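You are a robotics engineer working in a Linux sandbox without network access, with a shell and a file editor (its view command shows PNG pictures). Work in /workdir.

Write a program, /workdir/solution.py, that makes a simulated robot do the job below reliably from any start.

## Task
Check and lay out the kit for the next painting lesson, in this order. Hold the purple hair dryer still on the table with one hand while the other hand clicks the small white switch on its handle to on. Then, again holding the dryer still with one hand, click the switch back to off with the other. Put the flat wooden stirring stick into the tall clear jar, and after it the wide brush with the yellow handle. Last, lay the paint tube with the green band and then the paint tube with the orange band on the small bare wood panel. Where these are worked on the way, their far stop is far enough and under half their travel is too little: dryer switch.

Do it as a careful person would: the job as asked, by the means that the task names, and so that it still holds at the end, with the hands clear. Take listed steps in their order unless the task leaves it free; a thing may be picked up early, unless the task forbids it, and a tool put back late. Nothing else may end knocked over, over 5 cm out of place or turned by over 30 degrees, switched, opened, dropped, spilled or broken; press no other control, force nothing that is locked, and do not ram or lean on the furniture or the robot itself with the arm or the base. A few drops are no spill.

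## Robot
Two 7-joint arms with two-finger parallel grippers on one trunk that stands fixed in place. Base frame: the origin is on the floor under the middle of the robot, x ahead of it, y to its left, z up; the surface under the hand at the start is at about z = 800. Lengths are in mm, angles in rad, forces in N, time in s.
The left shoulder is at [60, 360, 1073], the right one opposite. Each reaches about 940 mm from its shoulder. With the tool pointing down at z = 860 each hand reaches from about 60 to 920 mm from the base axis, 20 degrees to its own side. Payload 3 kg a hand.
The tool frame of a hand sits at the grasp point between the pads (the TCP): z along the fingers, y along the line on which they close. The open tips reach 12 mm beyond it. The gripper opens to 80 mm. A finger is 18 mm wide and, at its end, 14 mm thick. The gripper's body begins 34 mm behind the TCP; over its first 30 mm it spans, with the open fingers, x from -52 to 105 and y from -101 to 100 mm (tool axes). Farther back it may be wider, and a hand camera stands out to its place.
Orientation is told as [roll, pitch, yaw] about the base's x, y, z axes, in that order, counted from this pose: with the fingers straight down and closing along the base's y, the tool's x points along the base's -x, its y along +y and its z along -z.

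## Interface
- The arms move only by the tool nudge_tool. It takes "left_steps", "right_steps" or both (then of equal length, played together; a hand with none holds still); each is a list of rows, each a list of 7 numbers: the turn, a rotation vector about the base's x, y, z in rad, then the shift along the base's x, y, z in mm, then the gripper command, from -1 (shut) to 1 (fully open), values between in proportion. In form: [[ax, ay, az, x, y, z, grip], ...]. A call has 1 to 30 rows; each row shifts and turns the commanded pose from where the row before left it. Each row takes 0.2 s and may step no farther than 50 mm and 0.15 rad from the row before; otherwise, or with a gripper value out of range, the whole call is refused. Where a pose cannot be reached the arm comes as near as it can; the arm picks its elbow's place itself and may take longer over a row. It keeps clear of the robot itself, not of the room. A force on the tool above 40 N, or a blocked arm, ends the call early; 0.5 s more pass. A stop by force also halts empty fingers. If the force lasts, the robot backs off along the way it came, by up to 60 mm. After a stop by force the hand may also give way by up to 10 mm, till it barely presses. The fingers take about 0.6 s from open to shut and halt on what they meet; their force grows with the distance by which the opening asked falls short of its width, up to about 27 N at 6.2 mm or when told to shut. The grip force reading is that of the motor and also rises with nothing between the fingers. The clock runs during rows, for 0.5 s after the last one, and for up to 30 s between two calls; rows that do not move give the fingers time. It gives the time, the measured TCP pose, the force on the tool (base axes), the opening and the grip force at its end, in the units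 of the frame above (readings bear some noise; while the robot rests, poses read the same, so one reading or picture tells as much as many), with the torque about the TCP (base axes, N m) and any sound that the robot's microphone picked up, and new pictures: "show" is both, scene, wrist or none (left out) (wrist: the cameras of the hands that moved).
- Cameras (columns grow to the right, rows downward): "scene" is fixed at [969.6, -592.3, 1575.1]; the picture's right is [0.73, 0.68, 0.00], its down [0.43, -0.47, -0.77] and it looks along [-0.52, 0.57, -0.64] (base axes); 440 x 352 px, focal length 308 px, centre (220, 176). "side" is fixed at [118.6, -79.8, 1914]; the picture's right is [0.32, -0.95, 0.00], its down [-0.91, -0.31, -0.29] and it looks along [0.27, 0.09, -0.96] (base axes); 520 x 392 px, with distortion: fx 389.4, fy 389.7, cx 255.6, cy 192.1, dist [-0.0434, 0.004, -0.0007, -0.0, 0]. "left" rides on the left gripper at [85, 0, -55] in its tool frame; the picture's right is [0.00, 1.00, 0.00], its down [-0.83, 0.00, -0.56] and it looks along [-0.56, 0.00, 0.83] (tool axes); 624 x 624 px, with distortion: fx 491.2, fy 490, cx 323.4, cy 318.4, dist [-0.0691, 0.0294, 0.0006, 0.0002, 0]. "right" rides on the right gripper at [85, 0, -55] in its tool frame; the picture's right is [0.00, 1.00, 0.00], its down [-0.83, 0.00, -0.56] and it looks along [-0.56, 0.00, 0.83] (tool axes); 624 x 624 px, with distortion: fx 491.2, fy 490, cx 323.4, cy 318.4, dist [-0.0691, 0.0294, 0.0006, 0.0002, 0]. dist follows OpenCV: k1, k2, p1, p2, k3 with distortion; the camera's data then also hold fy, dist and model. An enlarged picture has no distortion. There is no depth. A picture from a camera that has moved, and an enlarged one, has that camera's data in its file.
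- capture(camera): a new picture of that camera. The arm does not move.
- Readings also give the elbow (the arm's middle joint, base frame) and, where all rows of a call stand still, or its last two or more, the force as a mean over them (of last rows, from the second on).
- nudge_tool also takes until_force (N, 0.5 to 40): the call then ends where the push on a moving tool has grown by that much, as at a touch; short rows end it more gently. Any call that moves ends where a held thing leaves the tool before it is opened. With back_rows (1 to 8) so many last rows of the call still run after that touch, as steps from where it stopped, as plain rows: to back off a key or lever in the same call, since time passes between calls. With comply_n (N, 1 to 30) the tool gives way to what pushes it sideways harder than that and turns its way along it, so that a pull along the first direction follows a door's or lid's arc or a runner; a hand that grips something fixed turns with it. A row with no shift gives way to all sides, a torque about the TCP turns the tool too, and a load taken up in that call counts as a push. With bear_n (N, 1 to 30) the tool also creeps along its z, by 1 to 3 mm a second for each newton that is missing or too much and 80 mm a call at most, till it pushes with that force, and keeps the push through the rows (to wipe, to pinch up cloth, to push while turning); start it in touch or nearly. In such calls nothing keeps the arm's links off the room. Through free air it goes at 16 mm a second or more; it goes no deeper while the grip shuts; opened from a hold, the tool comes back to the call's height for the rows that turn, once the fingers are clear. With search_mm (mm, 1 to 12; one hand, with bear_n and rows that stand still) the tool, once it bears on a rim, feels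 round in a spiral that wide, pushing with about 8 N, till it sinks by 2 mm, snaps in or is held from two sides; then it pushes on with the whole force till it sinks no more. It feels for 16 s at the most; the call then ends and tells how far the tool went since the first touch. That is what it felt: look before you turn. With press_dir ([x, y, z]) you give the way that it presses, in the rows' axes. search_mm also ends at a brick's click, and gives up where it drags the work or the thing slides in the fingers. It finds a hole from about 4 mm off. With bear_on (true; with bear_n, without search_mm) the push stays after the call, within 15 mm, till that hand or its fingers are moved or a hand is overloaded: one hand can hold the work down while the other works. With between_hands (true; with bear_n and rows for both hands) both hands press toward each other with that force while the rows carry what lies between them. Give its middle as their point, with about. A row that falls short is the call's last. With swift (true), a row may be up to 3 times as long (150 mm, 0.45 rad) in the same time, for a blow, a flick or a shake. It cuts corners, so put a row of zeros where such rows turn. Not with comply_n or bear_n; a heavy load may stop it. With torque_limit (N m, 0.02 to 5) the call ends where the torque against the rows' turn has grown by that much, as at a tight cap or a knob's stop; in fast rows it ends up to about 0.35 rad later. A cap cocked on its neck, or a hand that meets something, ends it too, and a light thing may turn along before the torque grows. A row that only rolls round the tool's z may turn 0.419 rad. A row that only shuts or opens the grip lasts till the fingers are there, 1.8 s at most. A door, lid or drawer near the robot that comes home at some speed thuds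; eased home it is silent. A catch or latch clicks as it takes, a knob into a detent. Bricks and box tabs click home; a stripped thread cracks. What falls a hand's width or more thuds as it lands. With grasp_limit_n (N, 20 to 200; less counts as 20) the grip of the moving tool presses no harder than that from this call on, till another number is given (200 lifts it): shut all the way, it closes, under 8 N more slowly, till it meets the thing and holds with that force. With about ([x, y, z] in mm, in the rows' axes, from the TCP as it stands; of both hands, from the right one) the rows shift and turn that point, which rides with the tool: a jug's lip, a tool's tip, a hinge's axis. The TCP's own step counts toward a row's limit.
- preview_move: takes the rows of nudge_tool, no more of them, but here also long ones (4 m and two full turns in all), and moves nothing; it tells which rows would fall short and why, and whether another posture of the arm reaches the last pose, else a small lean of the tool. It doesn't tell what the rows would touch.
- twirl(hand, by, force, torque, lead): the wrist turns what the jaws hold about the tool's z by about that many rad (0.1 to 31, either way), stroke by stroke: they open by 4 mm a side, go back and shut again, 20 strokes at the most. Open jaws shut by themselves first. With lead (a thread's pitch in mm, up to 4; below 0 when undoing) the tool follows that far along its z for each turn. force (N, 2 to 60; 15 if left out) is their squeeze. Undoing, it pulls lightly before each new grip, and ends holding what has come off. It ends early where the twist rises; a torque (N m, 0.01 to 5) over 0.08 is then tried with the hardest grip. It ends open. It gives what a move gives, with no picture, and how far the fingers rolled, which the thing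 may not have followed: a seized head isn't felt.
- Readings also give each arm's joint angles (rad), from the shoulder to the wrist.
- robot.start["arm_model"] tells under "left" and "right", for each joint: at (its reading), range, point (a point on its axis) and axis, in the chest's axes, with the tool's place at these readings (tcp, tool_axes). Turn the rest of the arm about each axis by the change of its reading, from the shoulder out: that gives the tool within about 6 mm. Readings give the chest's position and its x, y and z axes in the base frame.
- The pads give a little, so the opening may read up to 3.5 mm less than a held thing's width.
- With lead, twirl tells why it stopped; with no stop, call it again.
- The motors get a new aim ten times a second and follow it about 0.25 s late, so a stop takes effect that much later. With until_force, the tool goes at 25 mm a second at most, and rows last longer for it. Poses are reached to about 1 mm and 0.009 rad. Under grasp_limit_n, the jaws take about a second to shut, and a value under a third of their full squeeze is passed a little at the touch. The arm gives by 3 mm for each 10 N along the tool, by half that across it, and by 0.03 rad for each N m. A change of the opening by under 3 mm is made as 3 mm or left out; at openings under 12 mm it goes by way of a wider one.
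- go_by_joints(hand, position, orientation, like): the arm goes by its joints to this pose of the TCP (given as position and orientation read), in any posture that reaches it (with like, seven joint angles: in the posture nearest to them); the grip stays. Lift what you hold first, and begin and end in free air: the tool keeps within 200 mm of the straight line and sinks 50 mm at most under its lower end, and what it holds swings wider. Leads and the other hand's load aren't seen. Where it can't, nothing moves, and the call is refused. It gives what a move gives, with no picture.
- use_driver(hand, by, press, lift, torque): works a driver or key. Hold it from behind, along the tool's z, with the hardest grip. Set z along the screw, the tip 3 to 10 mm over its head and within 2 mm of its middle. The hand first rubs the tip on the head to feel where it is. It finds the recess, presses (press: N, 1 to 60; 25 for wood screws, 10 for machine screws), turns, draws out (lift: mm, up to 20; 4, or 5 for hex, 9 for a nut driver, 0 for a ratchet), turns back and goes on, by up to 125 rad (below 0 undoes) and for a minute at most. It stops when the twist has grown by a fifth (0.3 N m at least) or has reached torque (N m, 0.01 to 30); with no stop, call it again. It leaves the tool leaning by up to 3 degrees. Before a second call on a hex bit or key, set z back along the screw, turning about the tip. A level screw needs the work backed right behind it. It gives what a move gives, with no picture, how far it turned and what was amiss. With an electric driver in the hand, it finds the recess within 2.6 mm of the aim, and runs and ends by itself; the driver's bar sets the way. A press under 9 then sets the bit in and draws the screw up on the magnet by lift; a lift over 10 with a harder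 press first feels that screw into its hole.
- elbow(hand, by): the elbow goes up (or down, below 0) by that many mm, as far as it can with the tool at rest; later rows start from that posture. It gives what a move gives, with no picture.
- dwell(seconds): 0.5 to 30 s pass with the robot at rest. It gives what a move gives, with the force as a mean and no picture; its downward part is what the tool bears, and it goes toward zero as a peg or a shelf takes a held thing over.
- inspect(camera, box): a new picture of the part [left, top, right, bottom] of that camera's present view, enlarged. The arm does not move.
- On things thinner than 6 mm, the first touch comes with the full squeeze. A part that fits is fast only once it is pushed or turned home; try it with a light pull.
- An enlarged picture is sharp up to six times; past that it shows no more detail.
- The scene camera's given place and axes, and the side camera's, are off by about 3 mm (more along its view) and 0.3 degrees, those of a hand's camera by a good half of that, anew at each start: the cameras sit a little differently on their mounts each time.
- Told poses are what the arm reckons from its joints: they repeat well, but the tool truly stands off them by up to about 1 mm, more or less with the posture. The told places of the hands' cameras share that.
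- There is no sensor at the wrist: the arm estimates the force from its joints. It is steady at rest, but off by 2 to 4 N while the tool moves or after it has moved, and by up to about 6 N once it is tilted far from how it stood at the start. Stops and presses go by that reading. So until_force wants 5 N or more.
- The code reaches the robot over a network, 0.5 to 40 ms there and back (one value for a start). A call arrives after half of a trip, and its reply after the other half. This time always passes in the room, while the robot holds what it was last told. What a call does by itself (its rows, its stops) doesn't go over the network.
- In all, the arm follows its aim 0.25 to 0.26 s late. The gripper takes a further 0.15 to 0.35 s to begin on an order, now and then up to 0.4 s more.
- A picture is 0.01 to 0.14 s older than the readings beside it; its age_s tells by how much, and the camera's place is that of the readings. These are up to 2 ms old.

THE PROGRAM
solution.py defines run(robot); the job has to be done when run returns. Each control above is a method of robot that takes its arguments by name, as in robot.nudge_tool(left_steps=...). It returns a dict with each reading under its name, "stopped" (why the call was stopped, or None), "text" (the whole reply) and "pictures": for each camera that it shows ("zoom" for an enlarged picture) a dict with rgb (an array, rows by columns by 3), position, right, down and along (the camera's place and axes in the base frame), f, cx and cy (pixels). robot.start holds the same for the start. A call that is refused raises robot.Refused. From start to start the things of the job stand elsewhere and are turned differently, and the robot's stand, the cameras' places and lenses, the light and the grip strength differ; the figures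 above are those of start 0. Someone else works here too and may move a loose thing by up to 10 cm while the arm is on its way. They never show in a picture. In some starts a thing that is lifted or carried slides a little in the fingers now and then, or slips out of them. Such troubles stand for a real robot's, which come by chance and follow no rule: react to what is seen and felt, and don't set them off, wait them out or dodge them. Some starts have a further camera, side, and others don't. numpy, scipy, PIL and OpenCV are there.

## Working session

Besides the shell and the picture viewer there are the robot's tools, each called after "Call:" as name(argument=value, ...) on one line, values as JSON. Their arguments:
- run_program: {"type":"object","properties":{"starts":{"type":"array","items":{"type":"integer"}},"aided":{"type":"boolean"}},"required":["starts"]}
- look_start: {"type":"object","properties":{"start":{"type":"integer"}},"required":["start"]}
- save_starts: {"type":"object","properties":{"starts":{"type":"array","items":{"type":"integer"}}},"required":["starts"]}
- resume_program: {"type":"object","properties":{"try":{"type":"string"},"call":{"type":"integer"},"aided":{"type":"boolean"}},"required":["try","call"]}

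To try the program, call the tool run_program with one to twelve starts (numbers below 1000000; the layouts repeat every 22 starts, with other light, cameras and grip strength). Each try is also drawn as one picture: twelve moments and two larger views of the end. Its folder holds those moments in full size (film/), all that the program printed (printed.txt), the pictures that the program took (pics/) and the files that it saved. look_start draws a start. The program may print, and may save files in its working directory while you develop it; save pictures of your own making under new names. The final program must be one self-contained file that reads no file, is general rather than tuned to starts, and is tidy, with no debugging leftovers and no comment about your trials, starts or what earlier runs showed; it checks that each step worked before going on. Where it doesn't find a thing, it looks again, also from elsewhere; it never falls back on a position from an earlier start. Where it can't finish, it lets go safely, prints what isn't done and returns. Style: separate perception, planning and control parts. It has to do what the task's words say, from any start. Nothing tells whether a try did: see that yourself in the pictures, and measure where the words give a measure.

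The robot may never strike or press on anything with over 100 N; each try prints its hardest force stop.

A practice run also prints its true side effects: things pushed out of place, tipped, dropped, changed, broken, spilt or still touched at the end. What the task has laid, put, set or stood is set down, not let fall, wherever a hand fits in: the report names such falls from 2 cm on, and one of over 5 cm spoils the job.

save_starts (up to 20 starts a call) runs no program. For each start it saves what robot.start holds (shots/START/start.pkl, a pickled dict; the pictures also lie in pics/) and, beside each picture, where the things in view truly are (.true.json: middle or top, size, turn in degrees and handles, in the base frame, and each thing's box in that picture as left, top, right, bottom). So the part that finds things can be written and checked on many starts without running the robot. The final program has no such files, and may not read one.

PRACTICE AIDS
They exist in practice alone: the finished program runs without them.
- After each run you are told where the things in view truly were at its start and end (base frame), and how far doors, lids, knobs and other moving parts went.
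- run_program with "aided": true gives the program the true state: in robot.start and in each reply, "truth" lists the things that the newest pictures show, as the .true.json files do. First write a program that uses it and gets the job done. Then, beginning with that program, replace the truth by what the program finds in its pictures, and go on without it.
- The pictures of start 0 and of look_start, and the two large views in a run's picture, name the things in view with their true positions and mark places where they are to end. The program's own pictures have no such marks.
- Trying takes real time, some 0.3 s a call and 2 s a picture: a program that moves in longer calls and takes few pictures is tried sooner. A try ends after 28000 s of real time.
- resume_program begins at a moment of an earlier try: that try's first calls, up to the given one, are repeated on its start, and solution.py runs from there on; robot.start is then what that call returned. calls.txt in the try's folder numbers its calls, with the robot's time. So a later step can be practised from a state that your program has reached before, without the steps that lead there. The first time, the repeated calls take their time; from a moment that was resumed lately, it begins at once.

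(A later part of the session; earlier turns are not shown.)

```bash
cd /workdir && cat src/a1_head.py src/a2_parts.py src/b0_world.py src/b1_view.py
```

```text
"""Check the hair dryer and lay out the painting kit with a two-armed robot.

Lengths are in mm, angles in rad, places in the robot's base frame.
The parts are: geometry, the things' shapes, perception, planning, control, and the job itself.
"""
import contextlib
import copy
import functools
import itertools
from dataclasses import dataclass, replace

import cv2
import numpy as np
from scipy import ndimage, optimize
from scipy.spatial.transform import Rotation

HANDS = ("left", "right")
TABLE = 800.0
UP = np.array([0.0, 0.0, 1.0])


class Trouble(Exception):
    """A step could not be carried out."""


class Refusal(Trouble):
    """The robot refused a call, and nothing moved."""


class OutOfReach(Trouble):
    """No arm has a way to the place."""


class Lost(Trouble):
    """A thing was not found anywhere on the table."""


# ======================================================================================
# Geometry
# ======================================================================================

TOOL_DOWN = np.diag([-1.0, 1.0, -1.0])
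NO_BALLS = np.zeros((0, 4))


def unit(vector):
    return np.asarray(vector, float) / np.linalg.norm(vector)


def heading(angle):
    return np.array([np.cos(angle), np.sin(angle), 0.0])


def turn(axis, angle):
    return Rotation.from_rotvec(unit(axis) * angle).as_matrix()


def other(hand):
    return HANDS[1 - HANDS.index(hand)]


@dataclass(frozen=True)
class Pose:
    """A frame: its origin, and its axes as the columns of a matrix."""
    at: np.ndarray
    axes: np.ndarray

    @staticmethod
    def flat(at, angle):
        return Pose(np.array(at, float), turn(UP, angle))

    @property
    def yaw(self):
        return float(np.arctan2(self.axes[1, 0], self.axes[0, 0]))

    def __matmul__(self, inner):
        return Pose(self.at + self.axes @ inner.at, self.axes @ inner.axes)

    def inverse(self):
        return Pose(-self.axes.T @ self.at, self.axes.T)

    def shifted(self, by):
        return Pose(self.at + by, self.axes)

    def apply(self, points):
        return np.asarray(points, float) @ self.axes.T + self.at

    def carry(self, balls):
        """Moves balls (rows of x, y, z, radius) from this frame into the outer one."""
        return np.column_stack([self.apply(balls[:, :3]), balls[:, 3]])

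    def angle_to(self, goal):
        return float(Rotation.from_matrix(goal.axes @ self.axes.T).magnitude())


def differs(pose, planned, shift, angle):
    return np.linalg.norm((pose.at - planned.at)[:2]) > shift or pose.angle_to(planned) > angle


def tool_axes(pitch, side=1, roll=0.0):
    """Axes of a tool that reaches down and closes along y.

    Its fingers lean by pitch toward +x and by roll about x; its camera is on the given side of x.
    """
    z = np.array([np.sin(pitch), 0.0, -np.cos(pitch)])
    x = side * np.array([np.cos(pitch), 0.0, np.sin(pitch)])
    return turn([1, 0, 0], roll) @ np.column_stack([x, np.cross(z, x), z])


def chain(start, end, count):
    """A row of balls, given the first and the last as x, y, z, radius."""
    return np.linspace(np.array(start, float), np.array(end, float), count)


def ring(radius, height, count):
    angles = np.linspace(0, 2 * np.pi, count, endpoint=False)
    return np.column_stack([radius * np.cos(angles), radius * np.sin(angles), np.full(count, float(height))])


# ======================================================================================
# The things' shapes. Each has its own frame, with the origin on the table and z up.
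# ======================================================================================

DRYER, STICK, BRUSH, JAR, PANEL = "hair dryer", "stirring stick", "brush", "jar", "wood panel"
GREEN, ORANGE = TUBES = "green paint tube", "orange paint tube"

# Dryer: the origin is under the crossing of the two axes; x runs along the handle, y to the nozzle.
DRYER_AXIS = 35.0
BARREL_PROFILE = ([-52, -42, 34, 112, 130], [25, 35, 35, 24.7, 23])
HANDLE_END = 155.0
# Its cord sags from the handle's end to the table: distances from there, and the heights of the cord's middle.
CORD_RADIUS, CORD_SAG = 3.3, ([16, 28, 40, 52, 65], [34, 23, 11, 8, 3.3])
KNOB_OFF, KNOB_TRAVEL, KNOB_TOP, KNOB_WIDTH = 69.0, 13.0, 58.6, 11.5
# Stick, brush (x toward the bristles), tube (x toward the cap), panel: origin under the middle.
LENGTH = {STICK: 150.0, BRUSH: 200.0, GREEN: 118.0, ORANGE: 118.0}
AXIS_HEIGHT = {STICK: 1.5, BRUSH: 4.5, GREEN: 11.0, ORANGE: 11.0}
PANEL_SIZE = (152.0, 127.0, 9.0)
JAR_RADIUS, JAR_FOOT, JAR_INSIDE, JAR_HEIGHT, JAR_FLOOR = 48.5, 46.0, 43.0, 170.0, 5.0


def barrel_radius(along):
    return np.interp(along, *BARREL_PROFILE)


JAR_RIM = np.column_stack([ring(JAR_RADIUS - 2, JAR_HEIGHT - 2, 64), np.full(64, 2.5)])
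TUBE_BALLS = np.vstack([chain([-52, -15, 2, 7], [0, -6, 9, 11], 5), chain([-52, 15, 2, 7], [0, 6, 9, 11], 5),
                        chain([12, 0, 11, 16], [48, 0, 15, 13], 4)])
BALLS = {
    DRYER: np.vstack([[[0, y, DRYER_AXIS, barrel_radius(y) + 0.5] for y in range(-26, 115, 14)],
                      [[x, 122, DRYER_AXIS + z, 9] for x, z, _ in ring(15, 0, 8)],
                      chain([45, 0, DRYER_AXIS, 17], [142, 0, DRYER_AXIS, 15], 8)]),
    STICK: np.vstack([chain([-72, y, 0, 4], [72, y, 0, 4], 14) for y in (-5, 5)]),
    BRUSH: np.vstack([chain([-97, 0, 4, 4], [45, 0, 5, 6], 15)]
                     + [chain([60, y / 2, 4, 7], [94, y, 4, 7], 4) for y in (-8, 8)]),
    GREEN: TUBE_BALLS,
    ORANGE: TUBE_BALLS,
    PANEL: np.array([[x, y, 0, 11] for x in np.linspace(-68, 68, 8) for y in (-55, 55)]
                    + [[x, y, 0, 11] for x in (-68, 68) for y in np.linspace(-36, 36, 5)], float),
    JAR: np.vstack([chain([0, 0, 30, JAR_FOOT + 2], [0, 0, 125, JAR_RADIUS + 2], 5),
                    np.column_stack([ring(JAR_RADIUS - 15, JAR_HEIGHT - 13, 16), np.full(16, 18.0)])]),
}


@dataclass(frozen=True)
class Part:
    """A convex piece of a thing, as the cameras see it. A part with no paint only hides others."""
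    paint: str
    points: np.ndarray
    on_top: int = 0


def placed(parts, pose):
    return [Part(part.paint, pose.apply(part.points), part.on_top) for part in parts]


def box(low, high):
    return np.array(list(itertools.product(*zip(low, high))), float)


def lathe(*sections):
    """Points round an x axis; each section is x, half width, half thickness and the height of its middle."""
    angles = np.linspace(0, 2 * np.pi, 28, endpoint=False)
    return np.array([[x, wide * np.cos(angle), height + thick * np.sin(angle)]
                     for x, wide, thick, height in sections for angle in angles])


def rod(height, *sections):
    return lathe(*[(x, radius, radius, height) for x, radius in sections])


def tube_parts(paint):
    tail, band, shoulder, neck = (-59, 21.5, 0.8, 2), (14.2, 15.4, 10, 12.4), (31.4, 13.6, 12, 14.7), (37, 13.8, 13.8, 15.4)
    return [Part("pale", lathe(tail, band)), Part(paint, lathe(band, shoulder)), Part("", lathe(shoulder, neck)),
            Part("dark", lathe((40.3, 11.7, 11.7, 15.9), (58.6, 11.8, 11.8, 18.3)))]


ACROSS = Pose.flat([0, 0, 0], np.pi / 2)
PLATE = box([45.3, -7.7, 51.3], [77.5, 7.7, 52.3])
KNOB = np.vstack([box([-5, -4.7, 55.5], [5, 4.7, KNOB_TOP]), box([-3.7, -6, 55.5], [3.7, 6, KNOB_TOP])])
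PARTS = {
    DRYER: [Part("purple", ACROSS.apply(rod(DRYER_AXIS, (-48, 26), (-38, 35), (32, 35), (108.7, 23.2)))),
            Part("", ACROSS.apply(rod(DRYER_AXIS, (108.7, 23.2), (130, 23)))),
            Part("", ACROSS.apply(rod(DRYER_AXIS, (-48, 26), (-54, 18)))),
            Part("purple", rod(DRYER_AXIS, (28, 18), (146, 14.6), (155, 10.7))),
            Part("", PLATE, on_top=1)],
    STICK: [Part("wood", box([-75.2, -8, 0], [75.2, 8, 2.5]))],
    BRUSH: [Part("yellow", rod(5.2, (-98.6, 2.5), (-50, 4.1), (0, 4.8), (36, 4))),
            Part("", lathe((36, 4, 4, 5.2), (74, 13.8, 4, 5))),
            Part("wood", lathe((74, 13.8, 4, 5), (99.4, 14.8, 3, 5)))],
    GREEN: tube_parts("green"),
    ORANGE: tube_parts("orange"),
    PANEL: [Part("wood", box([-75.7, -63.4, 1], [75.7, 63.4, 9.3]))],
}
SIGHT_HEIGHT = {DRYER: 35.0, STICK: 2.0, BRUSH: 4.5, GREEN: 15.0, ORANGE: 15.0, PANEL: 7.0}
# Paints: hue (middle and half width, in degrees), and the ranges of saturation and of brightness against the table.
PAINTS = {"purple": ((-107, 32), (0.16, 2), (0.08, 3)), "wood": ((9, 13), (0.2, 0.75), (0.2, 3)),
          "yellow": ((18, 9), (0.52, 3), (0.2, 3)), "green": ((136, 18), (0.25, 3), (0.08, 3)),
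          "orange": ((-12, 14), (0.45, 3), (0.3, 3)), "dark": (None, (-1, 0.55), (-1, 0.44)),
          "pale": (None, (-1, 0.2), (0.45, 9)), "pad": (None, (-1, 3), (-1, 0.58)),
          "bare": (None, (-1, 0.14), (0.6, 9)), "black": (None, (-1, 0.3), (-1, 0.44)),
          "deep yellow": ((18, 10), (0.68, 3), (0.2, 3))}
# The paints along a thing that leans in the jar, either end up: from and to which part of its length.
LEANING = {STICK: [[("wood", 0.04, 0.35), ("wood", 0.35, 0.65), ("wood", 0.65, 0.95)]],
           BRUSH: [[("yellow", 0.38, 0.6), ("deep yellow", 0.6, 0.85), ("deep yellow", 0.88, 0.97)],
                   [("yellow", 0.05, 0.3), ("deep yellow", 0.3, 0.63), ("wood", 0.89, 0.97)]]}
WEIGHTS = {"dark": 0.7, "yellow": 2.5, "pale": 0.7}
# The part of the table on which the things are sought.
REACH = (np.array([180.0, -560.0]), np.array([980.0, 620.0]))

# The hand: its camera's frame (right, down, along) in the tool frame, and how far the fingertips reach.
CAMERA_PITCH = 0.5975
MOUNT = Pose(np.array([85.0, 0.0, -55.0]), turn([0, 1, 0], -CAMERA_PITCH) @ turn(UP, np.pi / 2))
TIP = 11.5


def pad_parts(opening):
    outline = [(8.5, -5.8), (8.5, 8), (7.5, 10.3), (5, TIP)]
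    return [Part("pad", np.array([[flip * x, side * (opening / 2 + y), z] for x, z in outline for flip in (-1, 1)
                                  for y in (0.2, 9.3)])) for side in (-1, 1)]


def finger_blocks(opening):
    """Convex pieces that cover the fingers in their own camera's picture, with a margin."""
    half = opening / 2
    return [np.vstack([box([-9.5, side * (half + inner), low], [9.5, side * (half + inner + 16.5), high])
                       for inner, low, high in pieces])
            for side in (-1, 1) for pieces in (((-0.8, -6.5, 12),), ((6, -8, -4), (13, -36, -20)))]


class World:
    """What is known of the table and of where the things are."""
    CELL = 3.0

    def __init__(self):
        self.places = {}    # things that lie or stand free: their poses
        self.lately = {}    # where each thing was last known to be
        self.held = {}      # for each hand that carries a thing: its name, and the tool's pose in its frame
        self.in_jar = {}    # things in the jar: balls along them, in the jar's frame
        self.crossed = {}   # things that the dryer's cord lies across: where along them
        self.snags = []     # grips that trapped the cord: the thing's name, and where along it
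        x, y = np.meshgrid(*(np.arange(low, high, self.CELL) for low, high in zip(*REACH)), indexing="ij")
        self.grid = np.stack([x, y, np.full_like(x, TABLE + 2)], -1)
        self.bare, self.dark = np.zeros(x.shape), np.zeros(x.shape)

    def on_map(self, chart, points):
        cells = np.moveaxis((points[..., :2] - REACH[0]) / self.CELL, -1, 0)
        return ndimage.map_coordinates(chart, cells, order=1)

    def cord_level(self, points):
        """The points at which the cord's middle would run, if it passed these places."""
        end = self.places[DRYER].apply([HANDLE_END, 0, 0]) if DRYER in self.places else np.zeros(3)
        heights = np.interp(np.linalg.norm((points - end)[..., :2], axis=-1), *CORD_SAG)
        return np.concatenate([points[..., :2], TABLE + heights[..., None]], -1)

    def inside_jar(self):
        return self.places[JAR].carry(np.vstack([NO_BALLS, *self.in_jar.values()]))

    def balls(self, name):
        balls = self.places[name].carry(BALLS[name])
        return np.vstack([balls, self.inside_jar()]) if name == JAR else balls

    def load(self, hand):
        """Balls round what the hand carries, in its tool frame."""
        if hand not in self.held:
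            return NO_BALLS
        name, grip = self.held[hand]
        return grip.inverse().carry(BALLS[name])

    def panel_margin(self, points):
        """How far within the panel's edges each point lies."""
        if PANEL not in self.places:
            return np.full(len(points), -np.inf)
        return (np.array(PANEL_SIZE[:2]) / 2 - np.abs(self.places[PANEL].inverse().apply(points)[:, :2])).min(1)

    def lies_on_panel(self, name):
        """Whether a tube's middle is well within the panel, and neither of its ends far beyond it."""
        if name not in self.places:
            return False
        middle, *ends = self.panel_margin(self.places[name].apply([[0, 0, 0], [-50, 0, 0], [45, 0, 0]]))
        return middle > 12 and min(ends) > -5


# ======================================================================================
# Perception: pictures, colours, and fitting shapes to them
# ======================================================================================

def step(values, middle, width):
    return 0.5 + 0.5 * np.tanh((values - middle) / width)


class View:
    """One picture, freed of distortion and colour cast, with the place of its camera."""

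    def __init__(self, picture, camera):
        self.at, self.axes = camera.at, camera.axes
        self.focal = np.array([picture["f"], picture.get("fy", picture["f"])])
        self.centre = np.array([picture["cx"], picture["cy"]])
        rgb = np.ascontiguousarray(picture["rgb"], np.uint8)
        if picture.get("dist") is not None:
            lens = np.array([[self.focal[0], 0, self.centre[0]], [0, self.focal[1], self.centre[1]], [0, 0, 1]])
            rgb = cv2.undistort(rgb, lens, np.array(picture["dist"], float))
        self.rgb = cv2.GaussianBlur(rgb.astype(np.float32), (0, 0), 0.6) + 3
        self.clear = np.zeros(rgb.shape[:2], np.uint8)
        self.clear[2:-2, 2:-2] = 1
        self.hue = self.saturation = self.brightness = None
        self.maps = {}

    def project(self, points):
        """The pixels of points, and their depths."""
        local = (np.asarray(points, float) - self.at) @ self.axes
        return local[..., :2] / np.maximum(local[..., 2:], 5.0) * self.focal + self.centre, local[..., 2]

    def on_plane(self, pixels, height):
        """The points at a given height that the pixels show."""
        flat = (np.asarray(pixels, float) - self.centre) / self.focal
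        rays = np.concatenate([flat, np.ones_like(flat[..., :1])], -1) @ self.axes.T
        return self.at + rays * (height - self.at[2]) / np.minimum(rays[..., 2:], -1e-3)

    def sample(self, image, points):
        """The picture's values at points; zero where they are hidden or out of view."""
        pixels, depth = self.project(points)
        pixels = np.where(depth[..., None] > 20, pixels, -9).astype(np.float32).reshape(-1, 2)
        values = ndimage.map_coordinates(image * self.clear, pixels.T[::-1], np.float32, order=1)
        return values.reshape(depth.shape)

    def shows(self, points):
        return self.sample(np.ones(self.clear.shape), points)

    def outline(self, points):
        """The convex outline of points in the picture."""
        pixels = self.project(points)[0]
        return pixels[cv2.convexHull(pixels.astype(np.float32), returnPoints=False)[:, 0]]

    def region(self, points):
        mask = np.zeros(self.clear.shape, np.uint8)
        cv2.fillConvexPoly(mask, np.round(np.clip(self.outline(points), -9000, 9000)).astype(np.int32), 1)
        return mask

    def without(self, blocks=(), balls=NO_BALLS, margin=0):
        """The same picture, less what is hidden by convex blocks of points and by balls."""
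        hidden = np.zeros(self.clear.shape, np.uint8)
        for points in blocks:
            if self.project(points)[1].max() > 20:
                hidden |= self.region(points)
        for pixel, depth, radius in zip(*self.project(balls[:, :3]), balls[:, 3]):
            if depth > radius + 20 and np.abs(pixel).max() < 5000:
                cv2.circle(hidden, tuple(map(int, pixel)), int(self.focal[0] * radius / depth), 1, -1)
        view = copy.copy(self)
        view.clear = self.clear & (1 - cv2.dilate(hidden, np.ones((2 * margin + 1,) * 2)))
        return view

    def table_colour(self):
        """The colour of the bare table in this picture, if enough of it shows."""
        rows, columns = np.nonzero(self.clear[::6, ::6])
        points = self.on_plane(np.column_stack([columns, rows]) * 6, TABLE)
        colours = self.rgb[::6, ::6][rows, columns][((points[:, :2] > REACH[0]) & (points[:, :2] < REACH[1])).all(1)]
        colours = colours[(np.ptp(colours, axis=1) < 0.3 * colours.max(1)) & (colours.max(1) < 250)]
        if len(colours) < 800:
            return None
        colours = colours[colours[:, 1] > 0.6 * np.percentile(colours[:, 1], 85)]
        return np.median(colours / colours[:, 1:2], 0) * np.median(colours[:, 1])

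    def balance(self, white):
        """Works out hue, saturation and brightness against the table's white."""
        red, green, blue = np.moveaxis(np.log(self.rgb / np.float32(white)), 2, 0)
        warm, leafy = red - blue, (2 * green - red - blue) / np.sqrt(3)
        self.hue = np.degrees(np.arctan2(leafy, warm))
        self.saturation = np.hypot(warm, leafy)
        self.brightness = np.exp(np.maximum(np.maximum(red, green), blue))

    def paint(self, name):
        """For each pixel, how well its colour agrees with a paint, from 0 to 1."""
        if name not in self.maps:
            hue, saturation, brightness = PAINTS[name]
            agreement = np.ones_like(self.hue)
            if hue:
                agreement *= step(hue[1] - np.abs((self.hue - hue[0] + 180) % 360 - 180), 0, 2.5)
            for values, (low, high) in ((self.saturation, saturation), (self.brightness, brightness)):
                agreement *= step(values, low, 0.01 + 0.12 * abs(low)) * step(high - values, 0, 0.01 + 0.1 * high)
            self.maps[name] = agreement.astype(np.float32)
        return self.maps[name]

    def edges(self, width):
        """How the edges run, as complex numbers of twice their normal's angle; any clear edge has length 1."""
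        if width not in self.maps:
            grey = cv2.GaussianBlur(np.log(self.rgb.mean(2)), (0, 0), width)
            slope = (cv2.Sobel(grey, -1, 1, 0) + 1j * cv2.Sobel(grey, -1, 0, 1)) / 8
            self.maps[width] = slope ** 2 / (np.abs(slope) ** 2 + (0.016 / width) ** 2)
        return self.maps[width]

    def blurred(self, name, width):
        clear = self.clear.astype(np.float32)
        weights = cv2.GaussianBlur(clear, (0, 0), width) + 1e-3
        return cv2.GaussianBlur(self.paint(name) * clear, (0, 0), width) / weights


def render(view, parts, pixels, softness):
    """How much of each pixel each paint covers, with soft edges."""
    covers = {part.paint: np.zeros(len(pixels)) for part in parts if part.paint}
    for part in sorted(parts, key=lambda part: (part.on_top, -np.linalg.norm(part.points - view.at, axis=1).min())):
        outline = view.outline(part.points)
        edges = np.roll(outline, -1, 0) - outline
        normals = edges[:, ::-1] * [-1, 1] / (np.linalg.norm(edges, axis=1, keepdims=True) + 1e-9)
        cover = step((pixels @ normals.T - (outline * normals).sum(1)).min(1), 0, softness)
        for paint, so_far in covers.items():
            so_far += cover * ((paint == part.paint) - so_far)
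    return covers


def painted_points(parts):
    return np.vstack([part.points for part in parts if part.paint])


def pixels_per_mm(view, parts):
    return view.focal[0] / max(np.linalg.norm(painted_points(parts).mean(0) - view.at), 60.0)


def fit(views, shape, count, blurs=(4.0, 1.6, 0.6), pull=0.01):
    """Adjusts count numbers, each worth about a mm, until the parts of shape(numbers) cover their paints."""
    numbers = np.zeros(count)
    for blur in blurs:
        targets, parts = [], [part for part in shape(numbers) if part.paint]
        for view in views:
            width = max(0.8, blur * pixels_per_mm(view, parts))
            band = np.zeros(view.clear.shape, np.uint8)
            outlines = [np.clip(view.outline(part.points), -9000, 9000).astype(np.int32) for part in parts]
            cv2.polylines(band, outlines, True, 1, int(5 * width + 4))
            rows, columns = np.nonzero(band & view.clear)
            chosen = np.random.default_rng(0).permutation(len(rows))[:1800]
            rows, columns = rows[chosen], columns[chosen]
            seen = {part.paint: view.blurred(part.paint, width)[rows, columns] for part in parts}
            targets.append((view, np.column_stack([columns, rows]).astype(float), seen, 1.25 * width + 0.3))

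        def misfit(trial):
            errors, trial_parts = [pull * trial], shape(trial)
            for each, pixels, paints, softness in targets:
                errors += [cover * (1 - paints[paint]) if paint == "pale" else cover - paints[paint]
                           for paint, cover in render(each, trial_parts, pixels, softness).items()]
            return np.concatenate(errors)

        def slopes(trial):
            here = misfit(trial)
            return np.column_stack([(misfit(trial + 0.05 * row) - here) / 0.05 for row in np.eye(count)])

        numbers = optimize.least_squares(misfit, numbers, slopes, max_nfev=12, ftol=1e-3, x_scale=4 * blur).x
    return numbers


def agreement(view, parts):
    """How well the picture bears out the parts (1 at best), and how much of them is in view.

    A paint has to fill its parts and to be absent round them, except for pale, which the table has too.
    """
    scale = pixels_per_mm(view, parts)
    corners, depths = view.project(painted_points(parts))
    if depths.min() < 10:
        return 0.0, 0.0
    low, high = np.clip(corners.min(0) - 7 * scale, -700, 1300), np.clip(corners.max(0) + 7 * scale, -700, 1300)
    spacing = max(1, int(np.sqrt(np.prod(high - low) / 14000)))
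    columns, rows = np.meshgrid(*(np.arange(int(a), int(b) + 1, spacing) for a, b in zip(low, high)))
    within = (columns >= 0) & (columns < view.clear.shape[1]) & (rows >= 0) & (rows < view.clear.shape[0])
    index = (np.where(within, rows, 0), np.where(within, columns, 0))
    clear = view.clear[index] > 0
    if not clear.any():
        return 0.0, 0.0
    results = []
    for paint, cover in render(view, parts, np.column_stack([columns.ravel(), rows.ravel()]), 0.5).items():
        cover, seen = cover.reshape(rows.shape) > 0.5, view.paint(paint)[index]
        margin = max(0.7 * scale, 1.2) / spacing
        inside, apart = ndimage.distance_transform_edt(cover) > margin, ndimage.distance_transform_edt(~cover)
        around = (apart > 2 * margin) & (apart < 6 * scale / spacing)
        share = min((zone & clear).sum() / max(zone.sum(), 1) for zone in (inside, around))
        score = 0.0
        if share > 0:
            filled = seen[inside & clear].mean()
            score = min(1.0, 3 * filled - 1.5) if paint == "pale" else filled - seen[around & clear].mean()
        results.append((WEIGHTS.get(paint, 1.0), share, score))
    weights, shares, scores = np.array(results).T
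    if not shares.any():
        return 0.0, 0.0
    quality = np.exp(np.average(np.log(np.maximum(scores, 0.02)), weights=weights * shares))
    return float(quality), float(np.average(shares, weights=weights))


def top_map(view, height, spacing):
    """The points, at a height, of a grid over that part of the table which is in view."""
    rows, columns = view.clear.shape
    corners = view.on_plane([[0, 0], [columns, 0], [0, rows], [columns, rows]], height)[:, :2]
    low, high = np.clip(corners.min(0), *REACH), np.clip(corners.max(0), *REACH)
    x, y = np.meshgrid(*(np.arange(a - 40, b + 40, spacing) for a, b in zip(low, high)))
    return np.stack([x, y, np.full_like(x, height)], -1)


def peaks(score, count, apart):
    """The indices of the highest local peaks."""
    found = np.argwhere(score == ndimage.maximum_filter(score, apart, mode="wrap"))
    return [tuple(index) for index in found[np.argsort(-score[tuple(found.T)])[:count]]]
```

```bash
cd /workdir && cat src/b2_find.py src/b3_eyes.py
```

```text
# ======================================================================================
# Perception: the things
# ======================================================================================

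@dataclass(frozen=True)
class Sighting:
    """Where a thing was seen, how well the picture agreed, and how much of the thing it showed."""
    pose: Pose
    quality: float
    share: float

    @property
    def weight(self):
        return self.quality * np.sqrt(self.share)


def mount_error(picture, views, opening):
    """How far a hand's camera sits off its told place, in its own axes, from where its views show the pads."""
    view = View(picture, MOUNT)
    view.maps["pad"] = np.min([each.paint("pad") for each in views], 0)

    def shape(numbers):
        return placed(pad_parts(opening), Pose(-MOUNT.axes @ numbers, np.eye(3)))

    error = fit([view], shape, 3, blurs=(2.5, 1.0, 0.3))
    return error if agreement(view, shape(error))[0] > 0.5 and np.abs(error).max() < 8 else np.zeros(3)


def lying_guesses(view, name, count=4, spacing=2.5):
    """Rough places of a lying thing: where its pattern of paints, seen from above, matches best."""
    parts = [part for part in PARTS[name] if part.paint]
    grid = top_map(view, TABLE + SIGHT_HEIGHT[name], spacing)
    clear = view.shows(grid)
    maps = {part.paint: view.sample(view.paint(part.paint), grid) - (0.8 if part.paint == "pale" else 0.3) * clear
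            for part in parts}
    middle = np.r_[next(part for part in parts if part.paint != "pale").points.mean(0)[:2], 0]
    half = int(np.linalg.norm((painted_points(parts) - middle)[:, :2], axis=1).max() / spacing) + 5
    yaws = np.radians(np.arange(0, 180 if name in (STICK, PANEL) else 360, 6))
    scores = np.zeros((len(yaws), *clear.shape), np.float32)
    for score, yaw in zip(scores, yaws):
        for paint, seen in maps.items():
            shape = np.zeros((2 * half + 1,) * 2, np.uint8)
            for part in parts:
                if part.paint == paint:
                    corners = ((part.points - middle) @ turn(UP, yaw).T)[:, :2] / spacing + half
                    cv2.fillConvexPoly(shape, cv2.convexHull(np.round(corners * 8).astype(np.int32)), 1, shift=3)
            around = cv2.dilate(shape, np.ones((7, 7))) - cv2.dilate(shape, np.ones((3, 3)))
            pattern = np.float32(shape / shape.sum() - (paint != "pale") * around / around.sum())
            score += WEIGHTS.get(paint, 1.0) * cv2.filter2D(seen, -1, pattern, borderType=cv2.BORDER_CONSTANT)
    least = 0.25 * sum(WEIGHTS.get(paint, 1.0) for paint in maps if paint != "pale")
    sectors = scores.reshape(-1, 10, *clear.shape)
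    best, guesses = sectors.max(1), []
    for sector, row, column in peaks(best, count, (3, 13, 13)):
        if best[sector, row, column] > least:
            yaw = yaws[10 * sector + sectors[sector, :, row, column].argmax()]
            guesses.append(Pose.flat([*grid[row, column, :2], TABLE], yaw) @ Pose.flat(-middle, 0))
    return guesses


def lying_at(view, name, guess):
    """Fits a lying thing to the picture, by two shifts and a turn from a guess."""
    def pose(numbers):
        return guess @ Pose.flat([numbers[0], numbers[1], 0], numbers[2] / 60)

    best = pose(fit([view], lambda numbers: placed(PARTS[name], pose(numbers)), 3))
    return Sighting(best, *agreement(view, placed(PARTS[name], best)))


def edge_match(view, points, tangents, width):
    """At each point, how clearly the picture has an edge along the tangent, and whether the point is in view."""
    pixels, depth = view.project(points)
    along = (view.project(points + tangents)[0] - pixels) @ [1, 1j]
    columns, rows = np.moveaxis(np.clip(np.round(pixels), 0, np.array(view.clear.shape[::-1]) - 1).astype(int), -1, 0)
    seen = ((view.clear[rows, columns] > 0) & (depth > 40)).astype(float)
    return -seen * (view.edges(width)[rows, columns] * np.conj(along) / (along + 1e-9)).real, seen


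def jar_scores(view, feet, width):
    """For jars that stand at these points: how well the picture has their rim and outline, and how much shows."""
    circle = ring(1, 0, 40)
    rim, rim_seen = edge_match(view, feet[:, None] + JAR_RADIUS * circle + JAR_HEIGHT * UP, np.cross(UP, circle), width)

    eye = view.at - feet
    radius = JAR_FOOT + (JAR_RADIUS - JAR_FOOT) * eye[:, 2] / JAR_HEIGHT
    graze = np.arccos(radius / np.maximum(np.hypot(eye[:, 0], eye[:, 1]), radius))[:, None]
    angles = np.arctan2(eye[:, 1], eye[:, 0])[:, None] + graze * np.r_[[-1] * 10, [1] * 10, np.linspace(-0.9, 0.9, 20)]
    outward = np.stack([np.cos(angles), np.sin(angles), 0 * angles], -1)
    part = np.r_[np.tile(np.linspace(0.08, 0.85, 10), 2), np.zeros(20)][:, None]
    rise = (JAR_RADIUS - JAR_FOOT) * outward + JAR_HEIGHT * UP
    wall, wall_seen = edge_match(view, feet[:, None] + JAR_FOOT * outward + part * rise,
                                 np.where(part > 0, rise / JAR_HEIGHT, np.cross(UP, outward)), width)

    showing = np.clip(graze[:, 0] - 0.3, 0, 1)
    in_view = rim_seen.sum(1) + showing * wall_seen.sum(1)
    return (rim.sum(1) + showing * wall.sum(1)) / np.maximum(in_view, 1), in_view / (len(circle) + showing * len(part))


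def jar_guesses(view, count=3):
    feet = top_map(view, TABLE + JAR_HEIGHT, 4.0) - JAR_HEIGHT * UP
    quality, share = jar_scores(view, feet.reshape(-1, 3), 2.5)
    scores = (quality * share).reshape(feet.shape[:2])
    return [Pose.flat(feet[index], 0) for index in peaks(scores, count, 9) if scores[index] > 0.15]


def jar_at(view, guess):
    """Fits the jar to the picture, starting from a guess."""
    at = guess.at
    for spacing, width in ((1.5, 2.0), (0.5, 1.2)):
        feet = at + spacing * np.array([[x, y, 0] for x in range(-6, 7) for y in range(-6, 7)])
        quality, share = jar_scores(view, feet, width)
        best = np.argmax(ndimage.gaussian_filter(quality.reshape(13, 13), 1.0, mode="nearest"))
        at = feet[best]
    return Sighting(Pose.flat(at, 0), float(quality[best]), float(share[best]))


def leaning_in_jar(view, name, jar):
    """Balls along the stick or brush, in the jar's frame, if a view from above shows it leaning in there."""
    feet = np.array([[x, y, JAR_FLOOR] for x in range(-36, 37, 6) for y in range(-36, 37, 6) if np.hypot(x, y) < 38])
    rests = ring(JAR_RADIUS - 6, min(LENGTH[name] - 2, JAR_HEIGHT), 72)
    feet, rests = np.repeat(feet, len(rests), 0), np.tile(rests, (len(feet), 1))
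    ways = (rests - feet) / np.linalg.norm(rests - feet, axis=1, keepdims=True)
    results = []
    for stretches in LEANING[name]:
        lines = [(paint, jar.apply(feet[:, None] + LENGTH[name] * np.linspace(*span, 4)[:, None] * ways[:, None]))
                 for paint, *span in stretches]
        near = [view.sample(cv2.dilate(view.paint(paint), np.ones((7, 7))), line).mean(1) for paint, line in lines]
        exact = [view.sample(view.blurred(paint, 3.0), line).mean(1) for paint, line in lines]
        scores = np.min(near, 0) * (ways[:, 2] < 0.996)
        best = np.argmax(scores + 0.3 * np.mean(exact, 0))
        results.append((scores[best], best))
    score, best = max(results)
    if score < 0.55:
        return None
    return chain([*feet[best], 8], [*(feet[best] + LENGTH[name] * ways[best]), 8], 14)


def switch_at(views, dryer):
    """The pose of the knob's top, and how far the knob has slid from off; None if the views don't show it."""
    def frame(numbers):
        return dryer @ Pose.flat([*numbers[:2], numbers[2] if len(views) > 1 else 0], 0)

    def shape(numbers, slid):
        knob = KNOB + [KNOB_OFF - slid - numbers[3], 0, 0]
        return placed([Part("plate", PLATE), Part("knob", knob, on_top=1)], frame(numbers))

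    for view in views:
        plain = 1 - view.paint("purple")
        around = (view.region(dryer.apply(box([44, -8, 52], [79, 8, KNOB_TOP]))) & view.clear & (plain > 0.5)) > 0
        if around.sum() < 100:
            return None
        bright = step(np.log(view.brightness), np.log(np.percentile(view.brightness[around], [30, 90])).mean(), 0.1)
        view.maps["knob"], view.maps["plate"] = plain * bright, plain * (1 - bright)

    results = []
    for start in (0.0, KNOB_TRAVEL):
        found = fit(views, lambda numbers: shape(numbers, start), 4, blurs=(2.0, 0.8, 0.3), pull=0.05)
        results.append((min(agreement(view, shape(found, start))[0] for view in views), start + found[3], found))
    quality, slid, found = max(results, key=lambda result: result[0])
    if quality < 0.55:
        return None
    return frame(found) @ Pose.flat([KNOB_OFF - slid, 0, KNOB_TOP], 0), float(slid)


def cord_across(view, name, pose):
    """Where along a lying thing the black cord lies across it, if it does."""
    along = np.arange(4 - LENGTH[name] / 2, 72 if name == STICK else 33, 1.5)
    tops = np.interp(along, [-59, 14, 37], [6, 24, 30]) if name in TUBES else np.full(len(along), 2 * AXIS_HEIGHT[name] + 3)
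    across = np.linspace(-15, 15, 21)
    lines = np.stack(np.broadcast_arrays(along[:, None, None] + np.linspace(-1.2, 1.2, 13)[:, None] * across, across,
                                         tops[:, None, None]), -1)
    dark = view.sample(view.paint("black"), pose.apply(lines))
    scores = np.minimum(dark.mean(2), dark[..., 9:12].mean(2)).max(1)
    return float(along[scores > scores.max() - 0.05].mean()) if scores.max() > 0.82 else None


def cord_at_jaws(views, tcp):
    """Whether the cord has come along with a rising hand: it then stays near the jaws in both views, and as thick."""
    middle, depth = views[-1].project(tcp)
    scale, thickness = views[-1].focal[0] / depth, []
    for view in views:
        black = (view.blurred("black", 2.0) > 0.5) | (view.clear == 0)
        cores = ndimage.distance_transform_edt(black) > 1.7 * CORD_RADIUS * scale
        narrow = black & (view.clear > 0) & (ndimage.distance_transform_edt(~cores) > 1.7 * CORD_RADIUS * scale)
        thickness.append(ndimage.distance_transform_edt(narrow) / scale)
    rows, columns = np.indices(views[-1].clear.shape)
    near = np.hypot(columns - middle[0], rows - middle[1]) < 45 * scale
    lasting = np.minimum(ndimage.maximum_filter(thickness[0], int(8 * scale)), thickness[1])
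    return lasting[near].max() > 0.75 * CORD_RADIUS


def grip_seen(views, name, tool, grip):
    """The tool's pose in the frame of a held thing, which may have slid or tipped between the pads."""
    def moved(numbers):
        return Pose(grip.at + [numbers[0], 0, numbers[1]], turn([0, 1, 0], numbers[2] / 100) @ grip.axes)

    def shape(numbers):
        return placed(PARTS[name], tool @ moved(numbers).inverse())

    def quality(numbers):
        results = np.array([agreement(view, shape(numbers)) for view in views])
        return np.average(results[:, 0], weights=results[:, 1] + 1e-6)

    found = fit(views, shape, 3, blurs=(8.0, 3.0, 1.0), pull=0.05)
    return moved(found) if quality(found) > max(0.5, quality(np.zeros(3)) + 0.05) else grip


# ======================================================================================
# Perception: keeping track of the things through the hands' cameras
# ======================================================================================

THINGS = (DRYER, JAR, GREEN, ORANGE, PANEL, BRUSH, STICK)
LEAST_QUALITY = {DRYER: 0.6, JAR: 0.55, GREEN: 0.5, ORANGE: 0.5, PANEL: 0.65, BRUSH: 0.6, STICK: 0.65}


class Eyes:
    """Takes pictures and brings the world up to date with them."""

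    def __init__(self, driver, world):
        self.driver, self.world = driver, world
        self.errors = {hand: np.zeros(3) for hand in HANDS}
        self.whites = {hand: np.full(3, 150.0) for hand in HANDS}
        self.sharpness = {}

    def carried(self):
        """The convex pieces of what the hands carry."""
        return [part.points for hand, (name, grip) in self.world.held.items()
                for part in placed(PARTS[name], self.driver.pose(hand) @ grip.inverse())]

    def develop(self, hand, picture):
        """The view in a picture that a hand's camera took just now, less the robot's own parts."""
        axes = np.column_stack([picture["right"], picture["down"], picture["along"]])
        tool = Pose(self.driver.pose(hand).at, axes @ MOUNT.axes.T)
        view = View(picture, (tool @ MOUNT).shifted(axes @ self.errors[hand]))
        view = view.without([tool.apply(block) for block in finger_blocks(self.driver.width(hand))],
                            self.driver.bulk(other(hand), loaded=False))
        white = view.without(self.carried()).table_colour()
        if white is not None:
            self.whites[hand] = white
        view.balance(self.whites[hand])
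        return view

    def take(self, hand):
        return self.develop(hand, self.driver.call("capture", camera=hand)["pictures"][hand])

    def calibrate(self, hand, picture, views):
        """Finds the camera's true place on the open hand, and corrects the views taken so far."""
        self.errors[hand] = mount_error(picture, views, self.driver.width(hand))
        for view in views:
            view.at = view.at + view.axes @ self.errors[hand]

    def unobstructed(self, view, name):
        """The view, less what other things may hide of this one."""
        blocks = self.carried()
        for rival, pose in self.world.places.items():
            if rival == JAR and name != JAR:
                blocks.append(pose.apply(np.vstack([ring(JAR_FOOT, 0, 16), ring(JAR_RADIUS, JAR_HEIGHT, 16)])))
            elif rival != JAR and SIGHT_HEIGHT[rival] > SIGHT_HEIGHT.get(name, np.inf):
                blocks += [part.points for part in placed(PARTS[rival], pose) if rival != PANEL]
        return view.without(blocks, margin=5)

    def share(self, view, name):
        """How much of a thing the view would show, if it is at its known place."""
        view, known = self.unobstructed(view, name), self.world.places[name]
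        if name == JAR:
            return jar_scores(view, known.at[None], 1.2)[1][0]
        return agreement(view, placed(PARTS[name], known))[1]

    def sight(self, view, name, guess):
        if name == JAR:
            return jar_at(view, guess)
        if name not in (DRYER, PANEL):
            on_panel = self.world.panel_margin(guess.at[None])[0] > 0
            guess = Pose(np.r_[guess.at[:2], TABLE + on_panel * PANEL_SIZE[2]], guess.axes)
        return lying_at(view, name, guess)

    def seek(self, views, name):
        """Looks for a thing anywhere in the views, and takes the most convincing place."""
        sightings = []
        for view in (self.unobstructed(view, name) for view in views):
            for guess in jar_guesses(view) if name == JAR else lying_guesses(view, name):
                found = self.sight(view, name, guess)
                if found.weight > LEAST_QUALITY[name]:
                    sightings.append((found, view))
            if any(found.weight > 0.93 for found, _ in sightings):
                break
        if sightings:
            self.record(name, *max(sightings, key=lambda pair: pair[0].weight))
        return bool(sightings)

    def record(self, name, sighting, view):
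        self.world.places[name], self.world.lately[name] = sighting.pose, sighting.pose.at
        self.sharpness[name] = sighting.share / np.linalg.norm(view.at - sighting.pose.at)
        if name in LENGTH and sighting.share > 0.7:
            self.world.crossed[name] = cord_across(view, name, sighting.pose)

    def follow(self, view, name, wanted):
        """Checks a thing's place against the view, and tells whether the view shows the thing.

        A thing that has plainly left its place is sought in the view, and is forgotten if it isn't there.
        """
        known = self.world.places.get(name)
        if known is None:
            return wanted and self.seek([view], name)
        share, distance = self.share(view, name), np.linalg.norm(view.at - known.at)
        plain = share > 0.7 and distance < 600 and (name == JAR or view.at[2] - TABLE > 0.7 * distance)
        if not (share > 0.08 if wanted else plain):
            return False
        shown = self.unobstructed(view, name)
        found = self.sight(shown, name, known)
        fits = found.quality > LEAST_QUALITY[name] and found.share > 0.7 * share
        moved = differs(found.pose, known, 12, 0.15)
        if share < 0.3:
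            return fits and not moved
        if not fits:
            del self.world.places[name]
            return self.seek([view], name)
        if wanted or moved or found.share / distance > 0.8 * self.sharpness.get(name, 0):
            self.record(name, found, shown)
        return True

    def chart(self, view):
        """Notes where the table is bare, and where something black lies on it, as the cord does."""
        view, world = view.without(self.carried(), margin=5), self.world
        near = np.linalg.norm(world.grid - view.at, axis=2) < 750
        shown = near & (view.shows(world.grid) > 0.99)
        smooth = step(0.85 - np.abs(view.edges(1.2)), 0, 0.03)
        world.bare[shown] = view.sample(view.paint("bare") * smooth, world.grid[shown])
        things = [part.points for name, pose in world.places.items() if name in (DRYER, *TUBES)
                  for part in placed(PARTS[name], pose)]
        view, level = view.without(things, margin=4), world.cord_level(world.grid)
        shown = near & (view.shows(level) > 0.99)
        world.dark[shown] = view.sample(view.paint("dark"), level[shown])

    def update(self, view, *wanted):
        """Brings the world up to date with a view, and tells whether it shows all the wanted things."""
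        shown = [self.follow(view, name, name in wanted) or name not in wanted for name in THINGS]
        self.chart(view)
        return all(shown)
```

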